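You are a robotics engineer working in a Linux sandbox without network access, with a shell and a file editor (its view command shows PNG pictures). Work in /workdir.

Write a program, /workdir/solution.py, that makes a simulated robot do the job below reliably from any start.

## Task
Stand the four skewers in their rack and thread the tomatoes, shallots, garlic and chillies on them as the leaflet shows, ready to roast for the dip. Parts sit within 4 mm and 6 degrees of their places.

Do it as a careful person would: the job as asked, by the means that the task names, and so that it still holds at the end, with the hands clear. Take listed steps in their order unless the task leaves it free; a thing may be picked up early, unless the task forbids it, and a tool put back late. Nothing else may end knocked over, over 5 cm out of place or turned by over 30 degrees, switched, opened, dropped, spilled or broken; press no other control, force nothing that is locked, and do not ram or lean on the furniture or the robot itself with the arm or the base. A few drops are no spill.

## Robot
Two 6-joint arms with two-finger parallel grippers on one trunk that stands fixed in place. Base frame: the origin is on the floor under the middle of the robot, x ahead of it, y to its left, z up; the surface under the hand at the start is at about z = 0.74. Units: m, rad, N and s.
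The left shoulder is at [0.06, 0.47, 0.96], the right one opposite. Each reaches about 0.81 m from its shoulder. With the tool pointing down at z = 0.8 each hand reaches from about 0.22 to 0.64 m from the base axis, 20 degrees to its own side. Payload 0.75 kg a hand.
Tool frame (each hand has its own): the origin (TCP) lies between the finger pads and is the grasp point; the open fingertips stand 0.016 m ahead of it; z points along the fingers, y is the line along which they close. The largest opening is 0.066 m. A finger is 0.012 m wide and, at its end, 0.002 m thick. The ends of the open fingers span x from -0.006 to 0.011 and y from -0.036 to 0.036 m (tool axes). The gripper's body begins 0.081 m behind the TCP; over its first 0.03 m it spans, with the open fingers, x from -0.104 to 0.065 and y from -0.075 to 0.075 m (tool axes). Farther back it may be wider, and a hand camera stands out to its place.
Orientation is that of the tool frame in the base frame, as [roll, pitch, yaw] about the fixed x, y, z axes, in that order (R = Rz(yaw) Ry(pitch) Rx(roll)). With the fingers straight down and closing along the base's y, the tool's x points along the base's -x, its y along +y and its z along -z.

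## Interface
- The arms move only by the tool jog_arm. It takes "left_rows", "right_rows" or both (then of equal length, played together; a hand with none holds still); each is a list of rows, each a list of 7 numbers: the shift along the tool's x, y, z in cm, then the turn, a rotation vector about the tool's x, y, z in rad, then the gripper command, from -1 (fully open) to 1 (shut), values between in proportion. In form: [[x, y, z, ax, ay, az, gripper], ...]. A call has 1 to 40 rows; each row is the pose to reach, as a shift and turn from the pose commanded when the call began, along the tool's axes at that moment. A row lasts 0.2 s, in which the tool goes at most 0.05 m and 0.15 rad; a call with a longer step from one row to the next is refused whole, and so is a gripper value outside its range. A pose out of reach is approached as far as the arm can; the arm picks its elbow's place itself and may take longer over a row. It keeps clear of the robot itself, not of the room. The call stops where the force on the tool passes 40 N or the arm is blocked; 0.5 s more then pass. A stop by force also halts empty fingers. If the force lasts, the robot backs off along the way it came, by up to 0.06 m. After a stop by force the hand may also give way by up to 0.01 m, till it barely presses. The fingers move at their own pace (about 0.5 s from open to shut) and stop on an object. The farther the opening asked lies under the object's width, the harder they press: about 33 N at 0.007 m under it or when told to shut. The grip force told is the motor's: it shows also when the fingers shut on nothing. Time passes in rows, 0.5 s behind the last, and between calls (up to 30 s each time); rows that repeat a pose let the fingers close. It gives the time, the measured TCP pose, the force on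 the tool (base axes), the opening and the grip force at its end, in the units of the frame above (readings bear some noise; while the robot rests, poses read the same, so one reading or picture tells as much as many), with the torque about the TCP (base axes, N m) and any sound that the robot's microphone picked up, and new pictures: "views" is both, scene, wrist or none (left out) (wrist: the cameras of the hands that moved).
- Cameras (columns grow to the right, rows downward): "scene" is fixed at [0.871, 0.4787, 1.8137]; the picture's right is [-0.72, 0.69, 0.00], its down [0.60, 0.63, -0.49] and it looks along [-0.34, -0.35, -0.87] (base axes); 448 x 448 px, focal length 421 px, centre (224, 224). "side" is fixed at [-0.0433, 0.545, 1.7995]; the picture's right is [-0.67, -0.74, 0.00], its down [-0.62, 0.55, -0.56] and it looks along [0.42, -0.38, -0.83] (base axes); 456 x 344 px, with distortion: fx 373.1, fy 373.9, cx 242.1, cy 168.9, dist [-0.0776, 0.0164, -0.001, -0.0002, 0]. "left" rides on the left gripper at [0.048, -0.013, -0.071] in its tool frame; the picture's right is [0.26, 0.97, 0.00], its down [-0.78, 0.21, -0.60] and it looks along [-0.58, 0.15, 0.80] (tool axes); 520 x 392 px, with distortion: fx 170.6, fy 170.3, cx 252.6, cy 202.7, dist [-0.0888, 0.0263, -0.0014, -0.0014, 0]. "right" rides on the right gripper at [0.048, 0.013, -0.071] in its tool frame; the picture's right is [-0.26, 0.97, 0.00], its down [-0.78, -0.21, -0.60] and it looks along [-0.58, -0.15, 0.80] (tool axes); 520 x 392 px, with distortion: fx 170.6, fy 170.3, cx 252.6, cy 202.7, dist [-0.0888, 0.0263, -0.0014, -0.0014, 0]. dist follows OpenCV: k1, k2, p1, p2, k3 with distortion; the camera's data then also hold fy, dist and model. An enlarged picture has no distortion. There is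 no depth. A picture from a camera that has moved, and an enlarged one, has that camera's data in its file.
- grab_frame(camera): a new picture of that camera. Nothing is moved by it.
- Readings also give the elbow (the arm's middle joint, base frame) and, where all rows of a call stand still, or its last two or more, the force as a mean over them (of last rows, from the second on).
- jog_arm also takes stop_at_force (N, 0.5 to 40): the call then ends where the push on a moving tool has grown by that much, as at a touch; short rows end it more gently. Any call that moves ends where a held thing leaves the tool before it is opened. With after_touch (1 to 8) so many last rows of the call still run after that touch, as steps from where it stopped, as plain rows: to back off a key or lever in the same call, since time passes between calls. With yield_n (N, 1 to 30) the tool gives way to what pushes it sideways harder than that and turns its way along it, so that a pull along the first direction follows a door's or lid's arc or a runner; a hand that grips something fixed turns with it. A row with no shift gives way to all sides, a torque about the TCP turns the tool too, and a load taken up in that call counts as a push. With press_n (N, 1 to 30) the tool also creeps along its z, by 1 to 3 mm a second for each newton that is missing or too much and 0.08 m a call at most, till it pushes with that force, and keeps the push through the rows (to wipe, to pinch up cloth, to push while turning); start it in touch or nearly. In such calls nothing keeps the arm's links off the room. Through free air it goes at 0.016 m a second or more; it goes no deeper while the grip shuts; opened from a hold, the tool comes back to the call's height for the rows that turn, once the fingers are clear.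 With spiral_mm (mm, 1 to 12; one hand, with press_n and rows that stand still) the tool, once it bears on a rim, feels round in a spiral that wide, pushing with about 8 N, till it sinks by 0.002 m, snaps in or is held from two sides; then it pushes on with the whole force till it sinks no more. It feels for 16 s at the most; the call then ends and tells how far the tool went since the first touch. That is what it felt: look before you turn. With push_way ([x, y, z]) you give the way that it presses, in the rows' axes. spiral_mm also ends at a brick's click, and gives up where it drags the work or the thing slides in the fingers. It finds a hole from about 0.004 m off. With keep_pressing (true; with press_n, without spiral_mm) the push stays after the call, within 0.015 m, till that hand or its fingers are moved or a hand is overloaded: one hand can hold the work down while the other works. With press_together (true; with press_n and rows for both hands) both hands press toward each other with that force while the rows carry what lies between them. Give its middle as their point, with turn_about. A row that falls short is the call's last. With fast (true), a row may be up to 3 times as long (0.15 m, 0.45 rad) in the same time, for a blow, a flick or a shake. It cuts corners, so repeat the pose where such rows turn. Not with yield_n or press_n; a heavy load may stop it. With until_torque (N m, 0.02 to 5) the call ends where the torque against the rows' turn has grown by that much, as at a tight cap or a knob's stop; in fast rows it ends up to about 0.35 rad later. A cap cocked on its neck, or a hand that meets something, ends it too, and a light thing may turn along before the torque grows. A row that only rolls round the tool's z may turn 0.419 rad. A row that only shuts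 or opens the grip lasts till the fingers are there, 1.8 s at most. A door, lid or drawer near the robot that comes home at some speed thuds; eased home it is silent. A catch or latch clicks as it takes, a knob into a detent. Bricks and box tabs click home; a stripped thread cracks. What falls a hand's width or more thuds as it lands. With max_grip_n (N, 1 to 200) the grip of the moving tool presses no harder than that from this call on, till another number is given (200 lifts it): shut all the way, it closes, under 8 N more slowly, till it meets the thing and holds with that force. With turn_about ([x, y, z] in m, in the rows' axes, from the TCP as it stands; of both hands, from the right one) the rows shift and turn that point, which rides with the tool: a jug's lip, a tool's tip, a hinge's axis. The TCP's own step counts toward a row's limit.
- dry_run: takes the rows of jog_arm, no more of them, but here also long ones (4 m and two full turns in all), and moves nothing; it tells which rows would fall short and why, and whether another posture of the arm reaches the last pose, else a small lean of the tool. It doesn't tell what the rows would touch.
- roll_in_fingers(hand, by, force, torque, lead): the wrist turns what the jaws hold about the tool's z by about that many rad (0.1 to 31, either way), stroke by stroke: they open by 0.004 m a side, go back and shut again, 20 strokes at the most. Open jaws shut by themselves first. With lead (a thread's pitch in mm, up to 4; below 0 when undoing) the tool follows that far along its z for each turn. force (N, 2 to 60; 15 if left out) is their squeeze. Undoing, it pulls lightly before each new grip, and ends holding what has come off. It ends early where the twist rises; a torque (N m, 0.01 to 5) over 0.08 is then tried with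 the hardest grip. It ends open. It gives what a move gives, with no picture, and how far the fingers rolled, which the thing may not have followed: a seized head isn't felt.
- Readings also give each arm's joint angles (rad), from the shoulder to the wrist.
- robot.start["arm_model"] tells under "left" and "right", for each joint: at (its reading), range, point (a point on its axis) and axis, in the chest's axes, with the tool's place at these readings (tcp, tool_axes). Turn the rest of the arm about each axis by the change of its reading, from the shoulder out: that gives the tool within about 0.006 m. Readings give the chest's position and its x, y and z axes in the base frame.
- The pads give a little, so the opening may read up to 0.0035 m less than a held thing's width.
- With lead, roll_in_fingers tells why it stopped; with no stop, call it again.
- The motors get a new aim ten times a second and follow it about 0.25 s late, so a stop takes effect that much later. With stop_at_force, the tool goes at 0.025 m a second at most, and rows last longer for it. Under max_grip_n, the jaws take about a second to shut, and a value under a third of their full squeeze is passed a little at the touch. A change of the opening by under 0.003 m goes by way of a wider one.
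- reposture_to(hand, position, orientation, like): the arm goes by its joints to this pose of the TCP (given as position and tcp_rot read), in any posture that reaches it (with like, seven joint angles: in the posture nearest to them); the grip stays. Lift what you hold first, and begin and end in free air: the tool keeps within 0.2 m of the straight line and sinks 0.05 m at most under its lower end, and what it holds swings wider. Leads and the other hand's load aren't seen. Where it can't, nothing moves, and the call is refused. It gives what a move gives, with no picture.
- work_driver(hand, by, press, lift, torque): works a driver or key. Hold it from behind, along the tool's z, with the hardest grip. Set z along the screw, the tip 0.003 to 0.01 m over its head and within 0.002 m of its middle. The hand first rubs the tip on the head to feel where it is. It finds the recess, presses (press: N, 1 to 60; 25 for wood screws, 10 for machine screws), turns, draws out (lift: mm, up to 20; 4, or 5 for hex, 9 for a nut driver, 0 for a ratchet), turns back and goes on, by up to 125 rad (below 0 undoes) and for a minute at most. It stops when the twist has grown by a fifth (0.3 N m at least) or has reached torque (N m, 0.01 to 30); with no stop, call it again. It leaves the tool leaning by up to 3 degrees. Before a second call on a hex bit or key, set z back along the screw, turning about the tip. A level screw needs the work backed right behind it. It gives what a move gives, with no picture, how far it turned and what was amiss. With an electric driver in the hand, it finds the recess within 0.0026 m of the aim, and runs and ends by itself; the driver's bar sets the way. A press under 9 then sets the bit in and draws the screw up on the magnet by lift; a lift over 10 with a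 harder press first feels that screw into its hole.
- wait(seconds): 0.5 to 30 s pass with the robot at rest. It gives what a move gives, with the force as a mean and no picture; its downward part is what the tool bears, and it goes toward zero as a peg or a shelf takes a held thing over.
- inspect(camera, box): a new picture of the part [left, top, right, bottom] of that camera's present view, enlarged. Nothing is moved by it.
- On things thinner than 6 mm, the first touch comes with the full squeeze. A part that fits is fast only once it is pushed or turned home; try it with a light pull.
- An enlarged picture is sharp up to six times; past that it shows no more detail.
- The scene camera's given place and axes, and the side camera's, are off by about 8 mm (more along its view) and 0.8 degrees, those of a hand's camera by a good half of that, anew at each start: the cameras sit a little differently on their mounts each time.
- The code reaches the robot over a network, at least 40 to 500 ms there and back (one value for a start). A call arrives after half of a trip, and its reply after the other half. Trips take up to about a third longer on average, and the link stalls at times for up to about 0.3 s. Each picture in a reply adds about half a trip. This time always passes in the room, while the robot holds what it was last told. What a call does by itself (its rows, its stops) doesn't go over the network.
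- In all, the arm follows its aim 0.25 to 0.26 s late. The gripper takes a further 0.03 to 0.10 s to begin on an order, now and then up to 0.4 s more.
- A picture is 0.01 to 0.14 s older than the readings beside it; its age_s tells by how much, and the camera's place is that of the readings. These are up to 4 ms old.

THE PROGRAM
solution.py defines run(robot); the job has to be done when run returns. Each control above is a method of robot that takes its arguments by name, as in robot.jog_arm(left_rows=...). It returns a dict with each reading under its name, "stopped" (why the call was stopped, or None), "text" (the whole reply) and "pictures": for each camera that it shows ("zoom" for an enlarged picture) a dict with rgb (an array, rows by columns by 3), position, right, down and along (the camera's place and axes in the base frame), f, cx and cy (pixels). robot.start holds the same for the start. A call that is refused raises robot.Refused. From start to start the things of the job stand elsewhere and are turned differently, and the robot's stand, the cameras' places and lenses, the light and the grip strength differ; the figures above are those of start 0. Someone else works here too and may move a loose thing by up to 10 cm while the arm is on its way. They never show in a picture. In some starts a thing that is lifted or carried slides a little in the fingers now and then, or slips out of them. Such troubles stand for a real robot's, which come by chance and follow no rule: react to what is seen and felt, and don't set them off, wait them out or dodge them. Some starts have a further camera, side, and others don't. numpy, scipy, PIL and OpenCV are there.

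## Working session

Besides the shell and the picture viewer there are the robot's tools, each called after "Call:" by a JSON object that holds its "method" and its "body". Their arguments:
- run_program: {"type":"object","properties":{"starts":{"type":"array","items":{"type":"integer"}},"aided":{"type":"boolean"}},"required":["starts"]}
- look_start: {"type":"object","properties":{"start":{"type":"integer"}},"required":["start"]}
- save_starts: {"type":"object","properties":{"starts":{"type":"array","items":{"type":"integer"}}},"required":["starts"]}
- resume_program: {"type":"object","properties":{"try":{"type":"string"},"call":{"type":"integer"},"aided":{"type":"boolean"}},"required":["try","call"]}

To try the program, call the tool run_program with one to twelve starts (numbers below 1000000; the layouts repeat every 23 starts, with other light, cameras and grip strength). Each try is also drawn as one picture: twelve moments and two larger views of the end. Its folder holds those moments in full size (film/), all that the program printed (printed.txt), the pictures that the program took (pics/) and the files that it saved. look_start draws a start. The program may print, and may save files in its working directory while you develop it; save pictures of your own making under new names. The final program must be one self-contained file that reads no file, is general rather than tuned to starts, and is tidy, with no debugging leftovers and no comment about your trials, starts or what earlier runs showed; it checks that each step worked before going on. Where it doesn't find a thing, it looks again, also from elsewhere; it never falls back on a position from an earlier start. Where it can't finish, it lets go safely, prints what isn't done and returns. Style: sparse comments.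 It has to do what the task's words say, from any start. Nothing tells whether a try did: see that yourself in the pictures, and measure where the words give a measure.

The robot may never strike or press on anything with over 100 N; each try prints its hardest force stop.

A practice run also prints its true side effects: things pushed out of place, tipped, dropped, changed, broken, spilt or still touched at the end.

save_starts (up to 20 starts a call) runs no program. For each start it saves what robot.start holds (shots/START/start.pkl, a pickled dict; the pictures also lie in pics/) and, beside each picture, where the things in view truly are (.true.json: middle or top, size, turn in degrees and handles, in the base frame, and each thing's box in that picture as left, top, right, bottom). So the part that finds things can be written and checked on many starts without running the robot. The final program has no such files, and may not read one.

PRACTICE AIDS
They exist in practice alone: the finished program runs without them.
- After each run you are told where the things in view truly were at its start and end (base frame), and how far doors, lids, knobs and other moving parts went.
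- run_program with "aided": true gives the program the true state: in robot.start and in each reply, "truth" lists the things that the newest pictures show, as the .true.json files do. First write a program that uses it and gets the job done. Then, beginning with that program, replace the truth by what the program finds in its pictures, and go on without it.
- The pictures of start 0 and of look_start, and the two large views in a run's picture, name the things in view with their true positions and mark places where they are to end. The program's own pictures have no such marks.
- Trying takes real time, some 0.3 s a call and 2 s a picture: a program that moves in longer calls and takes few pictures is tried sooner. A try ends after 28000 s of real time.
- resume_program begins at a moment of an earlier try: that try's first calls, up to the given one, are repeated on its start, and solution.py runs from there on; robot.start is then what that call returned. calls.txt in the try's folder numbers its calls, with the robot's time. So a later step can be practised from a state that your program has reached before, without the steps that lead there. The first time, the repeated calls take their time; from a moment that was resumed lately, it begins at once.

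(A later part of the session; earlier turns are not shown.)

```bash
cd /workdir && cat parts/70_plan*
```

```text
AZIMUTHS, TILTS = rad(np.arange(0, 360, 10)), rad([-12, 0, 10, 20, 28, 35, 42, 50])
AZIMUTH, TILT = lattice(AZIMUTHS, TILTS).T
HOVER, SWEEP = 0.045, 0.014
LEAN, HALF_TIPPED = rad(25), np.cos(rad(66))
Grips = namedtuple('Grips', 'pose width cost nudge')
Grip = namedtuple('Grip', 'cost arm pose widest opening use sweep')
Goal = namedtuple('Goal', 'point yaw lift skewer')
DIRECT, INDIRECT, NUDGE = 'direct', 'indirect', 'nudge'


def grips_of(thing):
    """Tool poses in a thing's own frame, the width that each grips, how poor a grip it is,
    and whether it is only fit to nudge the thing into line with the fingers."""
    kind = thing.kind
    tilt = 1.3 * TILT + rad(50) if thing.fallen() else TILT
    axes = tool_axes(AZIMUTH, tilt)
    depth = min(kind.half - 0.0025, 0.009) / (np.abs(np.cos(tilt)) + np.abs(np.sin(tilt)))
    if kind.pointed and thing.pose.axes[2, 2] < HALF_TIPPED:
        depth = 0.4 * depth
    pad = np.c_[0.003 + np.sign(tilt) * np.maximum(0.006 - depth, 0), 0 * depth, 0.016 - depth]
    point = kind.grip * UP - (axes @ pad[..., None])[..., 0]
    along, across = kind.points @ heading(AZIMUTH).T, kind.points @ heading(AZIMUTH + np.pi / 2).T
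    width = 2 * (np.abs(across) * (np.abs(along) < 0.013)).max(0)
    askew = np.abs(wrap(AZIMUTH, np.pi))
    cost = np.where(kind.pointed & (askew > rad(55)), np.inf, kind.fussy * np.sin(2 * askew) ** 2)
    if kind is SKEWER:
        cost += 0.6 * (tilt / rad(40)) ** 2 + 4 * ramp(tilt, rad(20), 0) + 30 * (axes[..., 1] @ thing.pose.axes[2]) ** 2
    else:
        cost += 1.5 * (tilt / rad(40)) ** 2 + 3 * ramp(tilt, rad(36), rad(50))
    grips = Grips(Pose(point, axes), width, cost, kind.pointed & (askew > rad(15)))
    return leaning_grips(thing, grips) if thing.tipped else grips


def leaning_grips(thing, grips):
    """Grips on a tipped vegetable: leaning towards the side that is to come up, or square to its flat faces."""
    own, side = thing.pose.axes, thing.next_up()
    lean = np.arccos(own[2] @ side)
    if thing.kind.pointed and np.cos(lean) < HALF_TIPPED:
        lean = wrap(lean, np.pi / 2)
    lean = np.clip(lean, -LEAN, LEAN)
    frame = expm(unit(np.cross(UP, own @ side)) * lean) @ rot(2, np.arctan2(own[1, 0], own[0, 0]))
    point, axes = carry((np.zeros(3), frame), grips.pose)
    corners = np.repeat(lattice([-0.003, 0.009], [-1, 1], [0.016])[None], len(TILT), 0)
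    corners[..., 1] *= grips.width[:, None] / 2 + 0.006
    sunk = (thing.kind.points @ own[2]).min() - point[:, 2] - (corners * axes[:, None, 2]).sum(-1).min(-1)
    point = point + axes[..., 2] * (np.maximum(sunk, 0) / np.minimum(axes[:, 2, 2], -0.3))[:, None]
    pose = carry((np.zeros(3), own.T), (point, axes))
    return grips._replace(pose=pose, cost=0.5 * grips.cost + 300 * np.maximum(sunk, 0))


def pick_from(pose, index):
    return Pose(pose[0][index], pose[1][index])


def effort(arm, pose, lift, opening, beads, shutting=False):
    """How hard it is to come down to each of these tool poses from that much higher."""
    spare = np.minimum(arm.spare(*pose), arm.spare(*lifted(pose, lift)))
    cost = np.where(spare > 0.15, 4 * ramp(spare, 1, 0.15) ** 2, np.inf)
    near = np.flatnonzero(spare > 0.15)
    pose, opening = pick_from(pose, near), np.broadcast_to(opening, len(spare))[near]
    gap = np.min([clearance(arm, lifted(pose, height), opening, beads, None, shutting) + 0.1 * height
                  for height in np.linspace(0, np.max(lift), int(np.max(lift) / 0.04) + 1)], 0)
    cost[near] += 2 * (np.maximum(0.012 - gap, 0) / 0.012) ** 2 + 15 * ramp(gap, 0.002, -0.002)
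    for posture in arm.shunned:
        cost[near] += 2 * np.exp(-(norm(arm.joints(*pose) - posture) / 0.35) ** 2)
    return cost


def pick_effort(scene, arm, thing):
    """The effort of each grip on a thing where it is, and the opening to come down with."""
    beads = scene.obstacles([thing] + (scene.stack(thing.socket) if thing.socket is not None else []))
    grips = grips_of(thing)
    pose = carry(thing.pose, grips.pose)
    margins = np.array([0.008] if thing.tipped else [0.018, 0.008])
    costs = [effort(arm, pose, HOVER, grips.width + margin, beads, True) + 0.008 / margin for margin in margins]
    return np.min(costs, 0) + grips.cost, grips.width + margins[np.argmin(costs, 0)]


def sweep_poses(scene, thing, pose, side):
    """Where a finger slips in between a thing and a rim, and where it has pushed the thing clear."""
    way = side * unit(pose.axes[..., 1] * [1, 1, 0])
    height = max(TABLE + RIM - 0.005 + thing.kind.half - thing.point[2], 0)
    length = np.clip((thing.point[0] - scene.front + 0.02) / np.maximum(-way[..., :1], 1e-6), 0.004, SWEEP)
    return Pose(pose.point + 0.0028 * way + height * UP, pose.axes), Pose(pose.point + length * way, pose.axes)


def sweep_effort(scene, arm, thing, side):
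    """The effort of each grip that first sweeps a thing towards that side, and its opening."""
    grips, beads = grips_of(thing), scene.obstacles([thing])
    pose = carry(thing.pose, grips.pose)
    first, last = sweep_poses(scene, thing, pose, side)
    openings = grips.width + 0.008
    tall = beads[beads[:, 2] + beads[:, 3] > TABLE + RIM + 0.0045]
    costs = effort(arm, first, HOVER, openings, tall), effort(arm, last, HOVER, openings, beads, True)
    curtailed = norm(last.point - pose.point) < SWEEP - 1e-6
    extra = np.where(curtailed, np.where(grips.nudge, np.inf, 1), 2 * grips.nudge)
    return np.max(costs, 0) + grips.cost + extra, openings


def goal_yaws(kind, goal):
    return AZIMUTHS if not kind.period else goal.yaw + np.arange(0, 6, kind.period)


def shortfall(goal, pose):
    """How far above its goal a vegetable has to be let go for the skewer's tip to clear the palm."""
    if goal.skewer is None:
        return np.zeros(pose.point.shape[:-1])
    tip = goal.skewer.point + SKEWER.length * UP
    return np.maximum(((pose.point - tip) * pose.axes[..., 2]).sum(-1) - 0.074, 0) / -pose.axes[..., 2, 2]


def goal_effort(scene, arm, thing, goal, pose, width):
    beads = scene.obstacles([thing] + (scene.stack(goal.skewer.socket) if goal.skewer else []))
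    short = shortfall(goal, pose)
    level = pose.axes[..., 2, 2] > -0.4
    return effort(arm, lifted(pose, short), goal.lift - short, width + 0.012, beads) + 50 * short + 30 * level


def put_effort(scene, arm, thing, goal):
    """The effort of bringing a thing to its goal with each grip."""
    grips = grips_of(thing)
    pose = carry(Pose(goal.point, rot(2, goal.yaw)), grips.pose)
    cost = goal_effort(scene, arm, thing, goal, pose, grips.width).reshape(len(AZIMUTHS), -1)
    turns = np.round((goal_yaws(thing.kind, goal) - goal.yaw) / AZIMUTHS[1]).astype(int)
    return np.min([np.roll(cost, -turn, 0) for turn in turns], 0).ravel()


def free_places(scene, arms, thing, keep_off=(), enough=0.04):
    """Places with room for a vegetable, those first that both arms reach."""
    kind, beads = thing.kind, scene.obstacles([thing])
    points = lattice(np.arange(scene.front + 0.02, 0.6, 0.02), np.arange(-0.3, 0.45, 0.02), [0.0])
    room = (norm(points[:, None, :2] - beads[:, :2]) - beads[:, 3]).min(-1) - kind.reach
    room = np.minimum(room, points[:, 0] - scene.front + 0.02)
    for place in [scene.rack, *keep_off]:
        room = np.minimum(room, beyond(place, RACK_SIZE, points) - kind.reach - 0.01)
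    far = np.max([norm((points - arm.base)[:, :2]) for arm in arms], 0)
    chosen = []
    for k in np.argsort(far - np.minimum(room / enough, 1) * enough ** 2 / 0.04):
        if room[k] > 0.012 and len(chosen) < 24 and all(norm(points[k] - p) > 0.035 for p in chosen):
            chosen.append(points[k])
    if not chosen:
        raise Trouble('no free place to lay a %s down' % kind.name)
    return chosen + scene.floor(np.array(chosen))[:, None] * UP


class Stops:
    """Free places to lay a vegetable down on its way, and the effort of each grip at each heading there."""

    def __init__(self, scene, arms, thing, keep_off=()):
        grips, beads = grips_of(thing), scene.obstacles([thing])
        self.points = free_places(scene, arms, thing, keep_off) + (thing.kind is not SKEWER) * thing.kind.half * UP
        self.costs = {}
        for arm in arms:
            cost = np.array([effort(arm, Pose(point + grips.pose.point, grips.pose.axes), HOVER,
                                    grips.width.min() + 0.02, beads) for point in self.points])
            cost = cost.reshape(len(cost), len(AZIMUTHS), -1)
            turned = np.stack([np.roll(cost, -turn, 1) for turn in range(len(AZIMUTHS))], 1)
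            self.costs[arm] = turned.reshape(len(cost), len(AZIMUTHS), -1)


def onward(scene, arms, thing, goal, stops):
    """For each stop and heading, the effort of taking the thing up again and to its goal."""
    grips = grips_of(thing)
    extra = np.where(grips.nudge, np.inf, grips.cost)
    if goal is None:
        return np.minimum((stops.costs[arms[0]] + extra).min(-1), 5)
    return np.min([(stops.costs[arm] + extra + put_effort(scene, arm, thing, goal)).min(-1) for arm in arms], 0)


def best_grip(thing, arm, costs, openings, use, sweep=0):
    grips, k = grips_of(thing), costs.argmin()
    width = grips.width.min() if thing.kind.pointed and not grips.nudge[k] else grips.width[k]
    use = NUDGE if grips.nudge[k] else use
    return Grip(costs[k], arm, pick_from(grips.pose, k), width + 0.0015, openings[k], use, sweep)


def cheapest(options):
    return min(options, key=lambda option: option.cost)


def choose_grip(scene, arms, thing, goal, keep_off=()):
    """The best grip on a thing: one that takes it straight to its goal or to a stop,
    that nudges it into line, or that sweeps it off a rim."""
    kind, loose, nudge = thing.kind, thing.socket is None, grips_of(thing).nudge
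    picks = [(arm, *pick_effort(scene, arm, thing)) for arm in arms]
    easiest = min((costs + 3 * nudge).min() for _, costs, _ in picks) + 12 * thing.hemmed
    if kind.pointed and loose and easiest > 4:
        sweep = cheapest(best_grip(thing, arm, *sweep_effort(scene, arm, thing, side), INDIRECT, side)
                         for arm in arms for side in (-1, 1))
        if sweep.cost + 2.5 < easiest:
            return sweep
    options = [best_grip(thing, arm, np.where(nudge & loose, costs + 7, np.inf), openings, NUDGE)
               for arm, costs, openings in picks]
    picks = [(arm, np.where(nudge, np.inf, costs), openings) for arm, costs, openings in picks]
    if thing.tipped or thing.fallen():
        options += [best_grip(thing, arm, costs + 5 * thing.fallen(), openings, INDIRECT)
                    for arm, costs, openings in picks]
    if goal and not thing.tipped:
        options += [best_grip(thing, arm, costs + put_effort(scene, arm, thing, goal), openings, DIRECT)
                    for arm, costs, openings in picks]
    if kind is not SKEWER and not thing.tipped and cheapest(options).cost > 5:
        stops = Stops(scene, arms, thing, keep_off)
        rest = onward(scene, arms, thing, goal, stops)[..., None]
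        options += [best_grip(thing, arm, costs + (stops.costs[arm] + rest).min((0, 1)) + 4, openings, INDIRECT)
                    for arm, costs, openings in picks]
    if cheapest(options).cost > 45:
        raise Trouble('no way to bring a %s to its place' % kind.name)
    return cheapest(options)


def choose_stop(scene, arms, arm, goal, keep_off=()):
    """Where to lay down what the arm holds."""
    thing = arm.load
    stops = Stops(scene, arms, thing, keep_off)
    rest = onward(scene, arms, thing, goal, stops)
    places = Pose(np.repeat(stops.points, len(AZIMUTHS), 0), np.tile(rot(2, AZIMUTHS), (len(stops.points), 1, 1)))
    cost = effort(arm, carry(places, invert(arm.hold)), HOVER, arm.width + 0.016, scene.obstacles([thing]))
    best = np.argmin(cost + np.minimum(rest, 100).ravel())
    if not np.isfinite(cost[best]):
        raise Trouble('no place in reach to lay a %s down' % thing.kind.name)
    return Goal(places.point[best], yaw_of(places.axes[best]), HOVER, None)


def choose_righting(scene, arms, arm, side, keep_off=()):
    """The tool pose that lays the load down in the open with that side as far up as may be."""
    thing = arm.load
    tilt, lean = rad(lattice(np.arange(-35, 46, 5), np.arange(-50, 51, 5))).T
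    own = tool_axes(0.0, tilt, lean) @ arm.hold.axes
    miss = np.arccos(np.clip(own[:, 2] @ side, -1, 1))
    cost = 12 * miss + 2 * (tilt ** 2 + lean ** 2) + 8 * thing.kind.pointed * np.abs(own[:, 2, 0])
    best = np.argsort(cost)[[0, 1, 2, 4, 8, 16, 32]]
    places = free_places(scene, arms, thing, keep_off, 0.08)[::2]
    k, azimuth, place = lattice(best, np.arange(len(AZIMUTHS)), np.arange(len(places))).T
    axes = rot(2, AZIMUTHS[azimuth]) @ own[k]
    lowest = np.r_[thing.kind.points, moved(np.concatenate(fingers(arm.width)[::2]), invert(arm.hold))]
    points = places[place] - (axes[:, 2] @ lowest.T).min(-1)[:, None] * UP
    poses = carry((points, axes), invert(arm.hold))
    radial = (unit((points - arm.base) * [1, 1, 0]) * unit(poses.axes[..., 1] * [1, 1, 0])).sum(-1)
    cost = cost[k] + 0.1 * place + 12 * thing.kind.pointed * radial ** 2
    cost += effort(arm, poses, HOVER, arm.width + 0.01, scene.obstacles([thing]))
    if not np.isfinite(cost.min()):
        raise Trouble('no place in reach to set a %s upright' % thing.kind.name)
    note('  righting', np.degrees([tilt, lean, miss])[:, k[cost.argmin()]], points[cost.argmin()], radial[cost.argmin()], cost.min())  # dev
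    return pick_from(poses, cost.argmin())


def choose_turn(scene, arms, arm):
    """The tool pose that lays a fallen skewer down in the open with its tip towards the arm."""
    skewer = arm.load
    places = free_places(scene, arms, skewer, (), 0.08)
    place, turn = lattice(np.arange(len(places)), np.arange(-2, 3)).T
    yaws = np.arctan2(*(arm.base - places[place]).T[1::-1]) + 0.4 * turn
    axes = rot(2, yaws - np.arctan2(*skewer.pose.axes[1::-1, 2])) @ skewer.pose.axes
    feet = places[place] - SKEWER.grip * heading(yaws) - (axes[:, 2] @ SKEWER.disc.T).min(-1)[:, None] * UP
    poses = carry((feet, axes), invert(arm.hold))
    beads = scene.obstacles([skewer])
    gaps = clearance(arm, lifted(poses, 0.01), 0.02, beads, moved(SKEWER.beads, arm.hold))
    cost = effort(arm, poses, HOVER, 0.02, beads) + 0.3 * turn ** 2 + 0.1 * place + 10 * ramp(gaps, 0.008, 0)
    if not np.isfinite(cost.min()):
        raise Trouble('no place in reach to turn a skewer round')
    return pick_from(poses, cost.argmin())


def rack_efforts(scene, arms, points, yaws):
    """How awkward the sockets of racks at these places are for threading (left) and for skewers (right)."""
    sockets = points[:, None] * [1, 1, 0] + SOCKETS[:, :1] * heading(yaws)[:, None]
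    left, right = arms
    outward = np.arctan2(*(sockets - right.base)[..., 1::-1].transpose(2, 0, 1))
    along = (yaws + TIP_ANGLE if scene.mounted() else tip_heading(yaws))[:, None] + 0 * outward
    total = 0
    for arm, azimuth, tilts, heights in ((left, along, (0, 10, 20, 28, 35), (0.87, 0.945)),
                                         (right, outward, (20, 28, 35, 42, 50), (0.825, 0.875))):
        costs = []
        for tilt in tilts:
            axes = tool_axes(azimuth, rad(tilt))
            spare = np.min([arm.spare(sockets + z * UP, axes) for z in heights], 0)
            beyond_reach = np.maximum(norm(sockets + heights[1] * UP - HAND * axes[..., 2] - arm.base) - 0.6, 0)
            costs.append(8 * ramp(spare, 1.1, 0.3) ** 2 + 150 * beyond_reach + 1.2 * ((tilt - tilts[0]) / 30) ** 2)
        total = total + np.min(costs, 0).sum(-1)
    return total


Drag = namedtuple('Drag', 'cost arm grip way blocking')


def dragged(rack, arms, shifts, steps=10):
    """The ways of a rack drawn by points that far along it; it trails like a cart."""
    grips = rack.point + arms[:, None] * heading(rack.yaw)
    yaws = [np.full(len(arms), rack.yaw)]
    for _ in range(steps):
        across = (shifts * heading(yaws[-1] + np.pi / 2)).sum(-1) / steps
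        yaws.append(yaws[-1] + across * arms / (arms ** 2 + 0.08 ** 2))
    yaws = np.array(yaws).T
    grips = grips[:, None] + shifts[:, None] * np.linspace(0, 1, steps + 1)[:, None]
    return grips - arms[:, None, None] * heading(yaws), yaws


def rack_grip(scene, arms, along, way):
    """The best grip on that socket for drawing the rack that way."""
    axes = tool_axes(AZIMUTH, TILT)
    grips = Pose([along, 0, SOCKET_TOP - 0.008] - axes @ [0.003, 0, 0.008], axes)
    beads = scene.obstacles([t for t in scene.loose(*KINDS) if beyond(way[0], RACK_SIZE, t.point) > 0.06]
                            + scene.mounted(), rack=False)
    aboard = [moved(t.kind.beads, t.pose) for t in scene.mounted()]
    ends = [carry(upright(place), grips) for place in way[::5]]
    pull = unit(ends[-1].point - ends[0].point)
    cost = (TILT / rad(40)) ** 2 + 1.5 * (1 - (ends[1].axes[..., 1] * pull).sum(-1) ** 2)
    costs = [cost + np.max([effort(arm, end, HOVER, 0.05, np.concatenate([beads] + aboard * (end is ends[0])))
                            for end in ends], 0) for arm in arms]
    side, index = np.unravel_index(np.argmin(costs), np.shape(costs))
    return costs[side][index], arms[side], pick_from(grips, index)


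def choose_drag(scene, arms):
    """The drag that best brings the rack into both arms' reach, or None if it stands well."""
    rack = scene.rack
    along, x, y = lattice(SOCKETS[:, 0], *[np.arange(-0.18, 0.181, 0.015)] * 2).T
    points, yaws = dragged(rack, along, np.c_[x, y, 0 * x])
    edge = lattice(np.linspace(-0.5, 0.5, 15), [-0.5, 0.5], [0]) * np.r_[RACK_SIZE, 0]
    outlines = points[:, ::2, None] + edge @ rot(2, -yaws[:, ::2])
    gaps = scene.over_trays(outlines).min(-1)
    room = np.minimum(gaps, outlines[..., 0].min(-1) - scene.front + 0.04)
    free = np.flatnonzero(room[:, 1:].min(-1) > min(room[0, 0] - 0.001, 0.012))
    costs = rack_efforts(scene, arms, points[free, -1], yaws[free, -1]) + 8 * np.hypot(x, y)[free] + 3
    costs += 3 * ramp(gaps[free, -2:].min(-1), 0.03, 0.01)
    loose = scene.loose(*KINDS)
    spots = np.array([t.point for t in loose]).reshape(-1, 3)
    local = ((spots - points[free, :, None]) @ rot(2, yaws[free]))
    hit = outside(local, RACK_SIZE).min(1) < np.array([t.kind.reach + 0.008 for t in loose])
    costs += 1.5 * hit.sum(-1)
    as_is = rack_efforts(scene, arms, rack.point[None], np.array([rack.yaw]))[0]
    best = Drag(as_is - 6 * bool(scene.mounted()), None, None, None, None)
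    for k in np.argsort(costs)[:60]:
        if costs[k] < best.cost:
            way = [Place(*place) for place in zip(points[free[k]], yaws[free[k]])]
            cost, arm, grip = rack_grip(scene, arms, along[free[k]], way)
            if costs[k] + cost < best.cost:
                best = Drag(costs[k] + cost, arm, grip, way, [t for t, h in zip(loose, hit[k]) if h])
    note('  drag cost', best.cost)  # dev
    return best if best.arm else None


def vantage(scene, arm, point, height, near, insistence, sights):
    """A tool pose at that height that views a point along one of the sights, not far from the joint angles near."""
    axes = tool_axes(*lattice(AZIMUTHS, rad([-45, -32, -20, -10, 0, 15, 30, 45])).T)
    eye, sight = axes @ arm.eye()[0], axes @ unit(np.array([-0.14, 0, 1]))
    pose = Pose(point - eye - sight * (point[2] - height - eye[:, 2:]) / sight[:, 2:], axes)
    cost = (effort(arm, pose, 0, WIDEST, scene.obstacles([arm.load]))
            + insistence * (1 - (sight @ np.transpose(sights)).max(-1)) + 0.5 * norm(arm.joints(*pose) - near)
            + 60 * bool(arm.load) * np.maximum(scene.front - pose.point[:, 0], 0))
    if not np.isfinite(cost.min()):
        raise Trouble('a place is out of sight of the %s hand' % arm.side)
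    return pick_from(pose, cost.argmin())


def asides(arm, pose):
    """Two poses in reach beside this one, from which the load does not hide what is under it."""
    ahead = np.arctan2(-pose.axes[0, 1], pose.axes[1, 1])
    radius, turn = lattice([0.035, 0.024], rad(np.arange(-90, 91, 30))).T
    points = pose.point + radius[:, None] * heading(ahead + turn) + 0.004 * UP
    spare = arm.spare(points, pose.axes)
    good = points[spare >= min(max(arm.spare(*pose) - 0.15, 0.1), 0.85, np.sort(spare)[-2])]
    pair = np.unravel_index(norm(good - good[:, None]).argmax(), (len(good), len(good)))
    return [Pose(good[k], pose.axes) for k in pair]


def raised(arm, pose, height, spare=1):
    """The pose taken up to that height, and drawn in as far as the arm's reach asks."""
    point = pose.point + max(height - pose.point[2], 0) * UP
    inward = unit((arm.base - point + HAND * pose.axes[:, 2]) * [1, 1, 0])
    points = point + np.arange(0, 0.15, 0.005)[:, None] * inward
    spare = np.minimum(arm.spare(points, pose.axes), min(arm.spare(*pose), spare) - 1e-6)
    return Pose(points[spare.argmax()], pose.axes)


def route(scene, arm, goal, opening):
    """A clear joint path: up, across and down."""
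    start = arm.pose()
    beads = scene.obstacles([arm.load])
    load = moved(arm.load.kind.beads, arm.hold) if arm.load else None
    best = -np.inf, None
    for height in (0, 0.85, 0.9, 0.95, 0.99, 1.03, 1.08):
        up, down = (arm.line(*raised(arm, end, height), start=end) for end in (start, goal))
        a, b = up[-1], down[-1]
        across = np.linspace(a, b, int(max(np.abs(b - a) / [0.06, 0.06, 0.06, 0.12, 0.12, 0.12])) + 2)
        path = np.clip(np.r_[up[1:], across, down[-2::-1]], JOINT_MIN, JOINT_MAX)
        poses = arm.pose(np.r_[[arm.q], path])
        gaps = clearance(arm, poses, opening, beads, load)
        wanted = np.min([gaps[k] + 0.25 * norm(poses.point - poses.point[k]) for k in (0, -1)], 0)
        dip = poses.point[:, 2].min() - min(start.point[2], goal.point[2], 0.85) + 0.005
        margin = min((gaps - np.minimum(wanted, 0.025)).min() + 0.002, dip)
        if margin > best[0]:
            best = margin, path
        if margin > 0:
            break
    return best[1]
```

View /workdir/tmp/b.png

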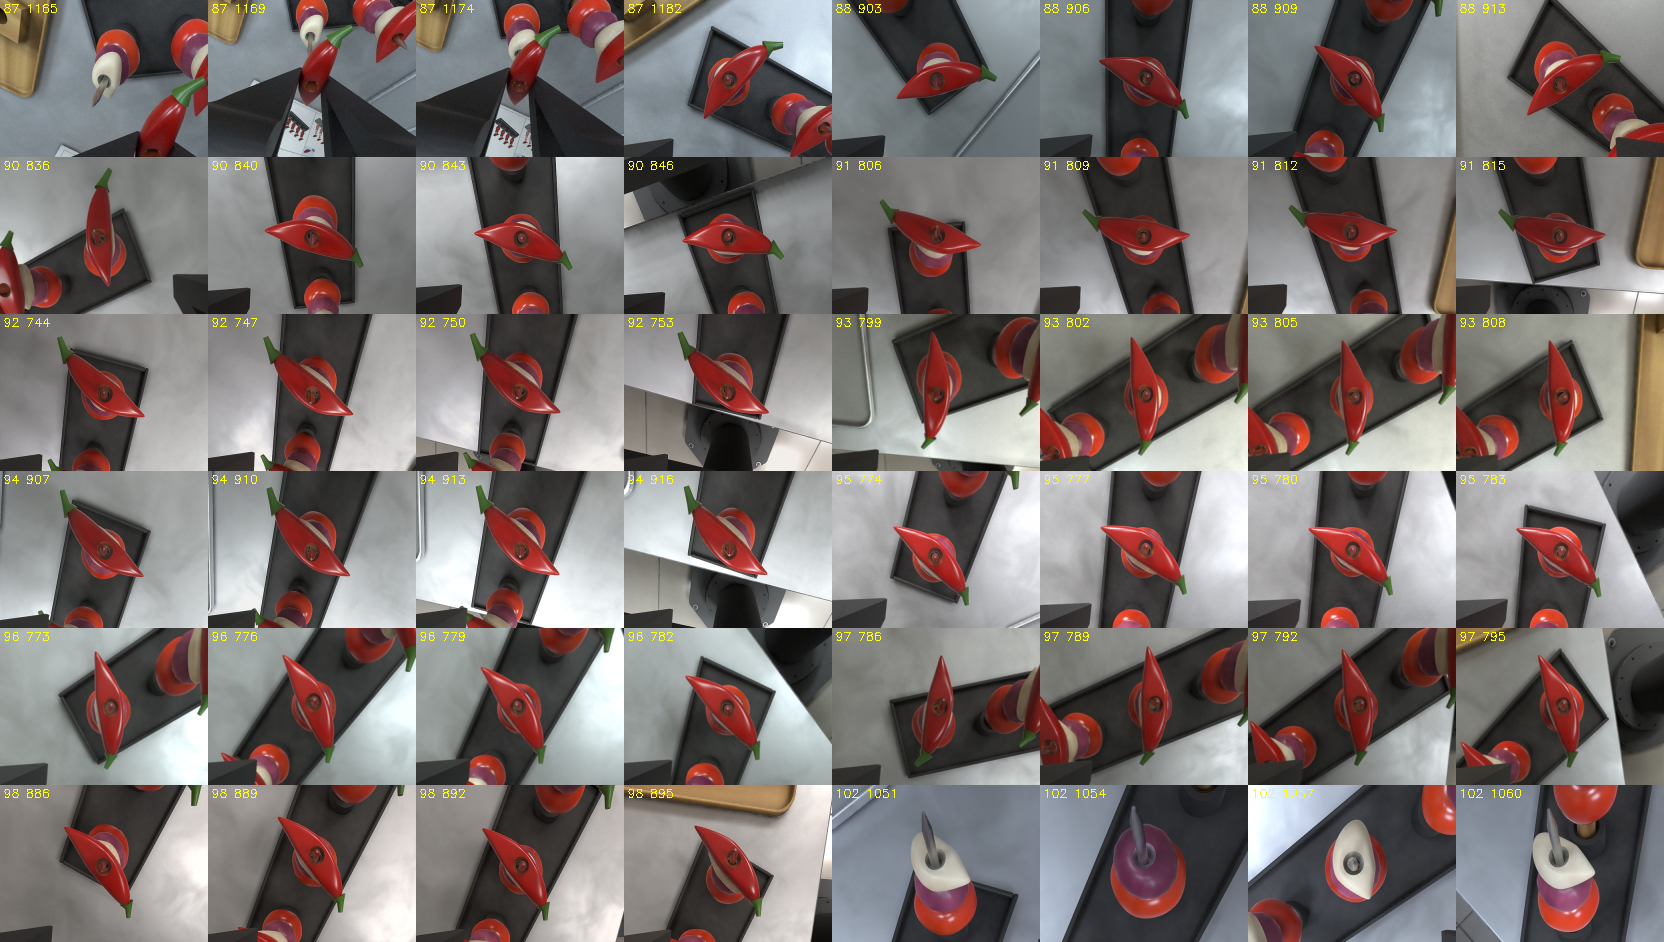

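```bash
cd /workdir && sed -n 1,470p parts/80_job.py
```

```text
# Tool poses of the tour over the table: x, y, z, azimuth, tilt, lean.
SURVEY = {
    'left': [(0.33, 0.42, 1.05, 0, 5, 0), (0.28, 0.54, 0.99, 10, -15, 0), (0.42, 0.55, 0.98, 25, 15, 15),
             (0.66, 0.62, 0.97, 20, 20, 0), (0.68, 0.45, 0.97, -10, 25, 0), (0.56, 0.47, 0.97, -20, 5, -15),
             (0.58, 0.30, 0.99, 20, 0, 0), (0.46, 0.30, 0.90, -75, 20, 0), (0.36, 0.28, 0.92, 40, 25, -10),
             (0.30, 0.16, 1.0, -10, -5, 20), (0.40, 0.06, 1.0, -60, 0, 0), (0.55, 0.12, 1.02, -25, 25, -15),
             (0.47, 0.17, 0.97, 70, 0, -15), (0.30, 0.03, 1.05, -100, 15, 0), (0.36, 0.2, 1.1, -30, 10, 0)],
    'right': [(0.33, -0.42, 1.05, 0, 5, 0), (0.28, -0.34, 0.99, 0, -15, 0), (0.42, -0.55, 1.0, 30, 15, -15),
              (0.66, -0.40, 1.01, -10, 25, 0), (0.56, -0.42, 1.02, 20, 5, 15), (0.56, -0.25, 1.03, 70, 10, 0),
              (0.36, -0.28, 1.0, -10, 15, 15), (0.30, -0.16, 1.0, 10, -5, -20), (0.40, -0.06, 1.0, 70, 0, 0),
              (0.52, -0.05, 1.02, 45, 30, 15), (0.33, 0.04, 0.97, 100, 20, 0), (0.41, 0.09, 1.0, 60, 35, -10),
              (0.28, 0.0, 0.93, 20, 15, 20), (0.36, -0.1, 1.1, 40, 15, 0)]}
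# What a load was taken up for; limit is the most effort at which it still goes straight to its socket.
Errand = namedtuple('Errand', 'socket limit keep_off side')
UPRIGHT = np.cos(rad(7))
MOST_STEPS, MOST_MISHAPS, MOST_FETCHES = 250, 25, 14


def survey_pose(x, y, z, *angles):
    return Pose(np.array([x, y, z]), tool_axes(*rad(angles)))


def parking(arm):
    return Pose(np.array([0.25, arm.base[1], 1.08]), tool_axes(0.0, 0.0))


def tip_of(skewer):
    return skewer.point + SKEWER.length * skewer.pose.axes[:, 2]


def turn_between(first, second):
    return norm(logm(first.T @ second))


class Cook:
    """The two arms, and what they can see and do."""

    def __init__(self, robot):
        self.arms = [Arm(robot, side) for side in ('left', 'right')]
        self.scene = self.active = None
        self.safe_height = 0.0
        self.rack_seen = self.scene_seen = True

    # Moving about

    def travel(self, arm, pose, opening=None):
        if self.active not in (None, arm):
            self.park(self.active)
        self.active, self.safe_height = arm, pose.point[2]
        if opening is not None:
            arm.opening = min(opening, WIDEST)
        if self.scene:
            arm.follow(route(self.scene, arm, pose, max(arm.opening, arm.width)))
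        else:
            arm.follow(np.linspace(arm.q, arm.joints(*pose), 4)[1:])

    def park(self, arm):
        self.travel(arm, parking(arm))
        self.active = None

    def rise(self, arm):
        arm.move(*raised(arm, arm.pose(), max(self.safe_height, arm.pose().point[2] + 0.005), 0.15), step=0.015)

    def release(self, arm):
        arm.holds(None, None)
        arm.set_opening(arm.width + 0.014)
        self.rise(arm)

    def look_from_above(self, arm, point, height, near=None, insistence=8, sights=(-UP,)):
        pose = vantage(self.scene, arm, point, height, arm.joints(*near) if near else arm.q, insistence, sights)
        self.travel(arm, pose, None if arm.load else WIDEST)

    # Taking stock

    def tour(self, arm, lowest, shift):
        views, close = [], []
        for k, pose in enumerate(SURVEY[arm.side]):
            pose = raised(arm, survey_pose(*pose), lowest)
            shifted = Pose(pose.point + shift, pose.axes)
            self.travel(arm, shifted if arm.spare(*shifted) > 0.15 else pose, None if arm.load else WIDEST)
            views.append(arm.look())
            if k % 4 == 0 and not self.scene:
                close.append(arm.look(carry(arm.pose(), (FINGERTIP, np.eye(3))).point, 0.08))
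        return views, close

    def survey(self, shift):
        """Calibrates the arms and finds everything."""
        for arm in self.arms:
            arm.resync()
        self.park(self.arms[1])
        views, tips = {}, {}
        for arm in self.arms:
            views[arm], close = self.tour(arm, 0, shift)
            arm.white, tips[arm] = grey_point(views[arm]), fingertips(close)
        groups = calibrate(self.arms, views, tips)
        places = adjust(self.arms, groups, tips)
        views = sum(views.values(), [])
        scene = Scene(views)
        adjust(self.arms, groups, tips, [scene.resting_height(g[0].kind, p) for g, p in zip(groups, places)])
        for view in views:
            view.place()
        self.scene = scene
        self.take_stock(views)
        note('survey', len(groups), [len(t) for t in tips.values()])  # dev
        LOG.append(('cal', [a.errors.copy() for a in self.arms], [(t.kind.name, t.pose) for t in scene.things], scene.rack))  # dev

    def take_stock(self, views=None):
        """Finds the rack and all loose things afresh."""
        scene = self.scene
        shift = 0.025 * heading(self.arms[0].reply['clock'])
        views = views or [view for arm in self.arms for view in self.tour(arm, 0.98, shift)[0]]
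        scene.find_fixtures(views)
        scene.things = scene.mounted() + [arm.load for arm in self.arms if arm.load]
        seen = [s for view in views for s in self.strays(view, KINDS)]
        found = []
        for group in cluster(seen, np.array([ground(s) for s in seen]), 0.015, 1):
            point = np.median([ground(s) for s in group[:4]], 0)
            result = fit_piece([s.view for s in group[:4]], group[0].kind, point, [0.003] * 3 + [0.01] * 3)
            found.append((result.score * min(len(group), 4), Thing(group[0].kind, *result[:2])))
        for slot in moved(SLOTS, upright(scene.holder)) + PLATE * UP:
            near = sorted(views, key=lambda view: norm(view.point - slot))[:4]
            result = fit(near, SKEWER.parts[:2], slot, np.eye(3), [0.003, 0.003, 0.001, 0.01, 0.01, 1e-4])
            note('  slot', result.scores)  # dev
            found.append((result.scores[1], Thing(SKEWER, *result[:2])))
        for evidence, thing in sorted(found, key=lambda pair: -pair[0]):
            if scene.lacks(thing.kind) and evidence > 0.55 and all(norm(t.point - thing.point) > 0.014
                                                                   for t in scene.things):
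                scene.things.append(thing)
        for point in skewer_marks(views, scene) if scene.lacks(SKEWER) else ():
            if scene.lacks(SKEWER):
                self.spot_stray(point)
        self.rack_seen = self.scene_seen = True
        note('stock', [len(scene.loose(k)) for k in (SKEWER, *KINDS)], np.array(sorted(e for e, _ in found)))  # dev

    def spot_stray(self, point):
        """Looks closely for a skewer that has been dropped."""
        arm, views = self.nearest_arm(point), []
        for side in (1, -1):
            sight = unit(0.4 * side * unit(np.cross(point - arm.base, UP)) - UP)
            self.look_from_above(arm, point, 0.96, None, 20, [sight])
            views.append(self.masked(arm.look(point, 0.24), []))
        result = fit_stray(views, point)
        trace('stray skewer', result, result)  # dev
        if result.score > 0.51 and all(norm(t.point - result.point) > 0.01 for t in self.scene.things):
            self.scene.things.append(Thing(SKEWER, *result[:2]))
            audit(self.scene.things[-1])  # dev

    def strays(self, view, kinds, sought=None):
        """Sightings that no known thing accounts for."""
        known = [t for t in self.scene.things if not t.lost and t is not sought and t.kind is not SKEWER]
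        return [s for s in sightings(view, kinds)
                if all(norm(np.cross((t.point - view.point) @ view.axes, s.ray))
                       > t.kind.reach * (0.7 if t.socket is None else 1.2)
                       for t in known if t.kind.colour is s.kind.colour or t.socket is not None)]

    def nearest_arm(self, point):
        return min(self.arms, key=lambda arm: norm(arm.base - point) - 0.1 * (arm is self.active) + bool(arm.load))

    def search(self, thing):
        """Looks round the place where a thing was last."""
        if thing.socket is not None and thing.sought < 2:
            thing.sought += 1
            self.search_rack()
            return self.review(self.active, thing.socket)
        self.scene_seen, thing.socket = False, None
        if thing.kind is SKEWER:
            return
        last = thing.point * [1, 1, 0] + TABLE * UP
        arm = self.nearest_arm(last)
        for height in (0.96, 1.04):
            self.look_from_above(arm, last, height)
            seen = [ground(s) for s in self.strays(arm.look(), [thing.kind])]
            if seen:
                thing.pose = Pose(min(seen, key=lambda point: norm(point - last)), np.eye(3))
                thing.lost, thing.tipped, self.scene_seen = False, False, True
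                note('found', thing.kind.name, thing.point)  # dev
                return

    def search_rack(self):
        self.scene_seen = False
        arm = self.active or self.nearest_arm(self.scene.rack.point)
        views = []
        for end in self.scene.sockets()[[0, -1]]:
            self.look_from_above(arm, end, 1.01, insistence=3)
            views.append(arm.look())
        best = self.fit_rack(views, self.scene.rack)
        if best.score < 0.7:
            point, yaw = find_rack(views)
            best = max((self.fit_rack(views, Place(point + shift * heading(yaw), yaw))
                        for shift in np.arange(-3, 4) * 0.015), key=lambda f: f.score)
        self.scene.shift_rack(Place(best.point, yaw_of(best.axes)))
        self.spot_rack(views)
        self.rack_seen = self.scene_seen = True

    # Measuring

    def masked(self, view, hulls):
        arm = view.arm
        return view.without(hulls + (arm.load.hulls(carry(view.tool, arm.hold)) if arm.load else []))

    def fit_rack(self, views, place):
        scene = self.scene
        motion = carry(upright(place), invert(upright(scene.rack)))
        aboard = [hull for t in scene.mounted() for hull in t.hulls(carry(motion, t.pose))]
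        views = [self.masked(view, aboard) for view in views]
        parts, fits = [RACK_PLATE] + RACK_RINGS, []
        for first, sigma in (([RACK_PLATE], [0.005, 0.005, 0.0007, 0.002, 0.002, 0.05]),
                             (parts, [0.004, 0.004, 0.003, 0.002, 0.002, 0.02])):
            if not fits or fits[0].score < 0.78:
                rough = fit(views, first, *upright(place), sigma)
                fits.append(fit(views, parts, *rough[:2], [0.002, 0.002, 0.001, 0.004, 0.004, 0.007], 4))
        return max(fits, key=lambda f: f.score)

    def spot_rack(self, views):
        """Measures the rack; it has to be about where it was."""
        result = self.fit_rack(views, self.scene.rack)
        trace('rack', result, upright(self.scene.rack))  # dev
        if result.score < 0.5 or result.count < 30:
            self.rack_seen = False
            raise Trouble('the rack is not where it was')
        self.scene.shift_rack(Place(result.point, yaw_of(result.axes)))

    def rack_view(self, arm, socket):
        return arm.look((self.scene.sockets()[socket] + self.scene.rack.point) / 2, 0.26)

    def check_rack(self, arm, socket, near):
        """Measures the rack from a safe height, on the way to a pose."""
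        self.look_from_above(arm, self.scene.sockets()[socket], 1.0 if arm.load else 0.97, near, 0)
        self.spot_rack([self.rack_view(arm, socket)])

    def fit_loose(self, views, thing, point):
        kind = thing.kind
        height = thing.socket is None and self.scene.resting_height(kind, point)
        loose = [0.0007, 0.01, 0.01] if height else [0.002, 0.1, 0.1]
        point = np.r_[point[:2], height or point[2]]
        result = fit_piece(views, kind, point, [0.003, 0.003, *loose, 1e-4, 0.015])
        return fit(views, kind.parts, *result[:2], [0.001, 0.001, *loose, 0.1 if kind.period else 1e-4, 0.015])

    def spot(self, arm, thing):
        """Measures a loose vegetable from above and, if it does not seem to stand upright, from the side too."""
        kind, view = thing.kind, self.close_up(arm, thing)
        result = self.fit_loose([view], thing, thing.point)
        near = [ground(s) for s in self.strays(view, [kind], thing)]
        if result.score < 0.8:
            result = max([result] + [self.fit_loose([view], thing, point) for point in near], key=lambda f: f.score)
        if result.scores[0] < 0.8 or result.scores[1] < 0.7 or result.axes[2, 2] < UPRIGHT:
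            point = min(near, key=lambda point: norm(point - result.point), default=result.point)
            if near or result.score > 0.45:
                around = yaw_of(result.axes) + rad([90, 270] if kind.pointed else np.arange(0, 360, 30))
                self.look_from_above(arm, point, point[2] + 0.06, None, 20, unit(heading(around) - UP))
                views = [view, arm.look(point, 2 * kind.reach + 0.04)]
                tipped = fit_tipped(views, kind, point)
                result = fit(views, kind.parts, *result[:2], [0.001] * 3 + [0.01, 0.01, 0.05, 0.01])
                trace('tipped ' + kind.name, tipped, result)  # dev
                result = tipped if tipped.score > result.score + 0.02 else result
        thing.tipped = result.axes[2, 2] < UPRIGHT
        turn = yaw_of(result.axes) - yaw_of(thing.pose.axes)
        turn = 0 if thing.tipped else wrap(turn, kind.period or 1e-9) - turn
        self.accept(thing, result._replace(axes=result.axes @ rot(2, turn)))

    def still_there(self, arm, thing):
        return fit([self.close_up(arm, thing)], thing.kind.parts, *thing.pose, [0.0015] * 3 + [0.01] * 3).score > 0.85

    def respot(self, view, thing):
        """Measures a thing again just before it is gripped, as this posture has it."""
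        if thing.kind is SKEWER:
            if thing.socket is not None:
                return self.spot_skewer([view], thing.socket)
            sigma = [0.003, 0.003, 0.001, 0.02, 0.02, 0.02 * norm(thing.pose.axes[:2, 2]) + 1e-4]
        else:
            sigma = [0.0015, 0.0015, 0.001, 0.005, 0.005, 0.02 if thing.kind.pointed else 1e-4, 0.015]
        self.accept(thing, fit([view], thing.kind.parts, *thing.pose, sigma, 4))

    def accept(self, thing, result):
        trace('spot ' + thing.kind.name, result, thing.pose)  # dev
        if result.score < (0.52 if thing.fallen() else 0.65) or result.count < 25:
            thing.lost = True
            raise Trouble('a %s is not where it was' % thing.kind.name)
        thing.pose = Pose(*result[:2])
        audit(thing)  # dev

    def close_up(self, arm, thing):
        if thing.kind is SKEWER:
            return arm.look(thing.point + 0.07 * thing.pose.axes[:, 2], 0.17)
        return arm.look(thing.point, 2 * thing.kind.reach + 0.04)

    def spot_grasp(self, arm):
        """Measures the load while it still rests, when its height tells how far it is from the camera."""
        thing, kind = arm.load, arm.load.kind
        views = [self.close_up(arm, thing)]
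        sigma = [0.0012, 0.0012, 0.0005, 0.04, 0.04, 0.08 if kind.pointed else 1e-4, 0.025]
        turns = [0, -wrap(np.arctan2(*arm.hold.axes[1, :2]), np.pi)][:1 + kind.pointed]
        result = max((fit(views, kind.held(arm.hold), thing.point, thing.pose.axes @ rot(2, turn), sigma)
                      for turn in turns), key=lambda f: f.score)
        trace('grasp ' + kind.name, result, thing.pose)  # dev
        if result.score < (0.5 if thing.tipped else 0.65):
            arm.holds(None, None)
            raise Trouble('the %s moved as it was gripped' % kind.name)
        thing.size = result.size
        arm.holds(thing, carry(invert(arm.pose()), result[:2]))
        audit(thing)  # dev

    def spot_load(self, arm):
        """Measures how the load sits in the fingers; returns how far that has changed."""
        thing, kind, hold = arm.load, arm.load.kind, arm.hold
        if kind is SKEWER:
            view = arm.look(thing.point + 0.04 * thing.pose.axes[:, 2], 0.13)
            sigma = [0.001, 0.001, 0.001, 0.02, 0.07, 1e-4, 0.005]
        else:
            view = self.close_up(arm, thing)
            sigma = [0.001, 0.0007, 0.001, 0.04, 0.07, 0.04, 0.006]
        views, parts = [view.in_tool()], kind.held(hold)
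        result = fit(views, parts, *hold, sigma, 3, kind.grip * UP, thing.size)
        for widen in (3, 6):
            if result.score < 0.85 or min(result.scores[:3]) < 0.65:
                wide = fit(views, parts, *hold, np.multiply(sigma, [widen, 1, widen, 2, widen, 2, 1]), 5,
                           kind.grip * UP, thing.size)
                result = wide if wide.score > result.score + 0.05 else result
        if not kind.pointed:
            result = result._replace(axes=result.axes @ rot(2, -logm(hold.axes.T @ result.axes)[2]))
        trace('load ' + kind.name, result, hold)  # dev
        if result.score < 0.68 or result.count < 15:
            return np.inf
        arm.holds(thing, Pose(*result[:2]))
        audit(thing)  # dev
        return norm(result.point - hold.point) + 0.015 * turn_between(result.axes, hold.axes)

    def guard_shift(self, arm):
        """How far the guard of a held skewer has moved; its handle may be hidden."""
        view = arm.look(arm.load.point + SKEWER.guard * UP, 0.08).in_tool()
        result = fit([view], SKEWER.parts[1:2], *arm.hold, [0.0015] * 3 + [0.01] * 3)
        trace('load guard skewer', result, arm.hold)  # dev
        return norm(result.point - arm.hold.point) if result.score > 0.45 else np.inf

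    def check_pierced(self, arm, skewer):
        """Checks that the skewer comes out of the load's hole."""
        piece = arm.load
        top, end = piece.kind.half, tip_of(skewer)[2] - piece.point[2]
        view = arm.look(piece.point + min(end, top + 0.03) / 2 * UP, 0.07)
        sigma = [0.0008, 0.0008, 0.002, 0.03, 0.03, 1e-4]
        result = fit([view], [shaft(top, end)], piece.point, np.eye(3), sigma, 4, top * UP)
        trace('pierced skewer', result, (piece.point, np.eye(3)))  # dev
        if result.score < 0.3 and result.count > 10:
            raise Trouble('the skewer did not go through the ' + piece.kind.name)

    def spot_skewer(self, views, socket):
        """Measures the bare part of a skewer in the rack; returns where its foot is."""
        skewer, *pieces = self.scene.stack(socket)
        views = [self.masked(view, []) for view in views]
        covered = SKEWER.guard + sum(2 * piece.kind.half for piece in pieces)
        parts = [shaft(covered + 0.002, SKEWER.length)] if pieces else SKEWER.parts[1:]
        foot = self.scene.sockets()[socket]
        result = fit(views, parts, foot, np.eye(3), [0.002, 0.002, 0.0012, 0.01, 0.01, 1e-4], 4)
        leaning = fit(views, parts, foot, np.eye(3), [0.002, 0.002, 0.0012, 0.045, 0.045, 1e-4], 5)
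        result = leaning if leaning.score > result.score + 0.05 else result
        trace('skewer', result, (foot, np.eye(3)))  # dev
        if result.score < 0.6 or result.count < 10:
            self.rack_seen = False
            raise Trouble('a skewer is not seen in its socket')
        skewer.pose = Pose(*result[:2])
        audit(skewer)  # dev
        return tip_of(skewer) - SKEWER.length * UP if result.axes[2, 2] > np.cos(rad(1.5)) else skewer.point

    def review(self, arm, socket):
        """Checks that the topmost thing of a socket sits as the leaflet shows."""
        *below, top = self.scene.stack(socket)
        kind = top.kind
        middle = top.point + 0.1 * UP * (kind is SKEWER)
        self.look_from_above(arm, middle, 0.95, insistence=8 if below else 0)
        views = [arm.look(middle, 2 * kind.reach + 0.04 if below else 0.16)]
        self.spot_rack([self.rack_view(arm, socket)])
        top.lost = True
        if not below:
            self.spot_skewer(views, socket)
            top.lost = False
            return
        goal = self.goal(kind, socket)
        yaw = goal.yaw + wrap(yaw_of(top.pose.axes) - goal.yaw, kind.period or 2 * np.pi)
        sigma = [0.002, 0.002, 0.0012, 0.02, 0.02, {TOMATO: 1e-4, SHALLOT: 0.3}.get(kind, 0.1), 0.015]
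        result = fit(views, kind.parts, goal.point, rot(2, yaw), sigma, 5)
        if result.score < 0.8:
            wide = fit_piece(views, kind, goal.point, [0.005, 0.005, 0.002, 0.04, 0.04, 1e-4, 0.015])
            result = max(result, fit(views, kind.parts, *wide[:2], sigma, 5), key=lambda f: f.score)
        trace('on ' + kind.name, result, upright((goal.point, yaw)))  # dev
        if result.score < 0.55:
            raise Trouble('a %s is not on its skewer' % kind.name)
        top.pose, top.lost = Pose(*result[:2]), False
        audit(top)  # dev
        turn = wrap(yaw_of(result.axes) - goal.yaw, kind.period or 1e-9)
        miss = result.point - goal.point
        top.askew = norm(miss) > 0.01 or abs(miss[2]) > 0.004 or abs(turn) > rad(3.5)
        top.twisted = abs(turn) > rad(7) and below[-1].kind.period
        note('  review', kind.name, (result.point - goal.point) * 1000, np.degrees(turn), top.askew)  # dev

    # Handling

    def goal(self, kind, socket, foot=None):
        foot = self.scene.sockets()[socket] if foot is None else foot
        if kind is SKEWER:
            return Goal(foot, 0.0, HOVER, None)
        below = SKEWER.guard + sum(2 * other.half for other in KINDS[:KINDS.index(kind)])
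        return Goal(foot + (below + kind.half) * UP, self.scene.rack.yaw + TIP_ANGLE,
                    SKEWER.length + 0.014 - below, self.scene.stack(socket)[0])

    def approach(self, arm, thing, grip, opening):
        """Brings the open hand over a thing and measures it; False if it lies otherwise than planned."""
        planned, tipped = thing.pose, thing.tipped
        lift = HOVER if thing.socket is None else self.goal(thing.kind, thing.socket).lift
        if thing.socket is not None:
            self.check_rack(arm, thing.socket, lifted(carry(planned, grip), lift))
        elif thing.kind is not SKEWER:
            self.look_from_above(arm, thing.point, thing.point[2] + 0.07, lifted(carry(planned, grip), lift))
            if not thing.tipped or not self.still_there(arm, thing):
                self.spot(arm, thing)
        if (norm(thing.point - planned.point) > 0.006 or turn_between(thing.pose.axes, planned.axes) > rad(10)
                or thing.tipped != tipped):
            return False
        self.travel(arm, lifted(carry(thing.pose, grip), lift), opening + 0.02)
        self.respot(self.close_up(arm, thing), thing)
        return True

    def take(self, thing, grip):
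        """Grips a thing and lifts it, or nudges it into line; True if it is held."""
        kind, arm = thing.kind, grip.arm
        if not self.approach(arm, thing, grip.pose, grip.opening):
            return False
        first = pose = carry(thing.pose, grip.pose)
        if grip.sweep:
            first, pose = sweep_poses(self.scene, thing, pose, grip.sweep)
        arm.opening = min(grip.opening, WIDEST)
        arm.move(*lifted(first, kind.half + 0.015))
        arm.settle(lifted(first, kind.half + 0.015), 0.0015, 0.006, tries=3)
        left = arm.lower(first)
        if grip.sweep:
            note('  slipped in', (arm.pose().point - first.point) * 1000, (pose.point - first.point) * 1000)  # dev
            arm.move(arm.pose().point + 0.45 * (pose.point - first.point) * [1, 1, 0], pose.axes, step=0.003)
            arm.move(*pose, step=0.003)
            thing.pose = carry(pose, invert(grip.pose))
            left = arm.lower(pose)
        thing.hemmed = True
        if left > 0.004:
            raise Trouble('the fingers did not get down to the ' + kind.name)
        arm.set_opening(0, max_grip_n=kind.squeeze)
        note('  shut', left * 1000, arm.width * 1000, grip.widest * 1000, (arm.pose().point - pose.point) * 1000)  # dev
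        if arm.width > grip.widest:
            raise Trouble('the fingers caught something beside the ' + kind.name)
        thing.hemmed = False
        if arm.width < kind.thinnest:
            raise Trouble('the fingers missed the ' + kind.name)
        if grip.use is NUDGE:
            askew = np.arctan2(*pose.axes[1::-1, 1]) - np.arctan2(*thing.pose.axes[1::-1, 0]) - np.pi / 2
            thing.pose = Pose(thing.point, rot(2, wrap(askew, np.pi)) @ thing.pose.axes)
            self.release(arm)
            return False
        point, axes = carry(invert(arm.pose()), thing.pose)
        arm.holds(thing, Pose(point - [0, (point + kind.grip * axes[:, 2])[1], 0], axes))
        if kind is not SKEWER:
            self.spot_grasp(arm)
        if thing.socket is None or kind is SKEWER:
            self.rise(arm)
            thing.socket = None
        else:
            arm.move(*lifted(arm.pose(), 0.004))
        return True

    def tool_for(self, arm, point, yaw):
        return carry(upright((point, yaw)), invert(arm.hold))
```

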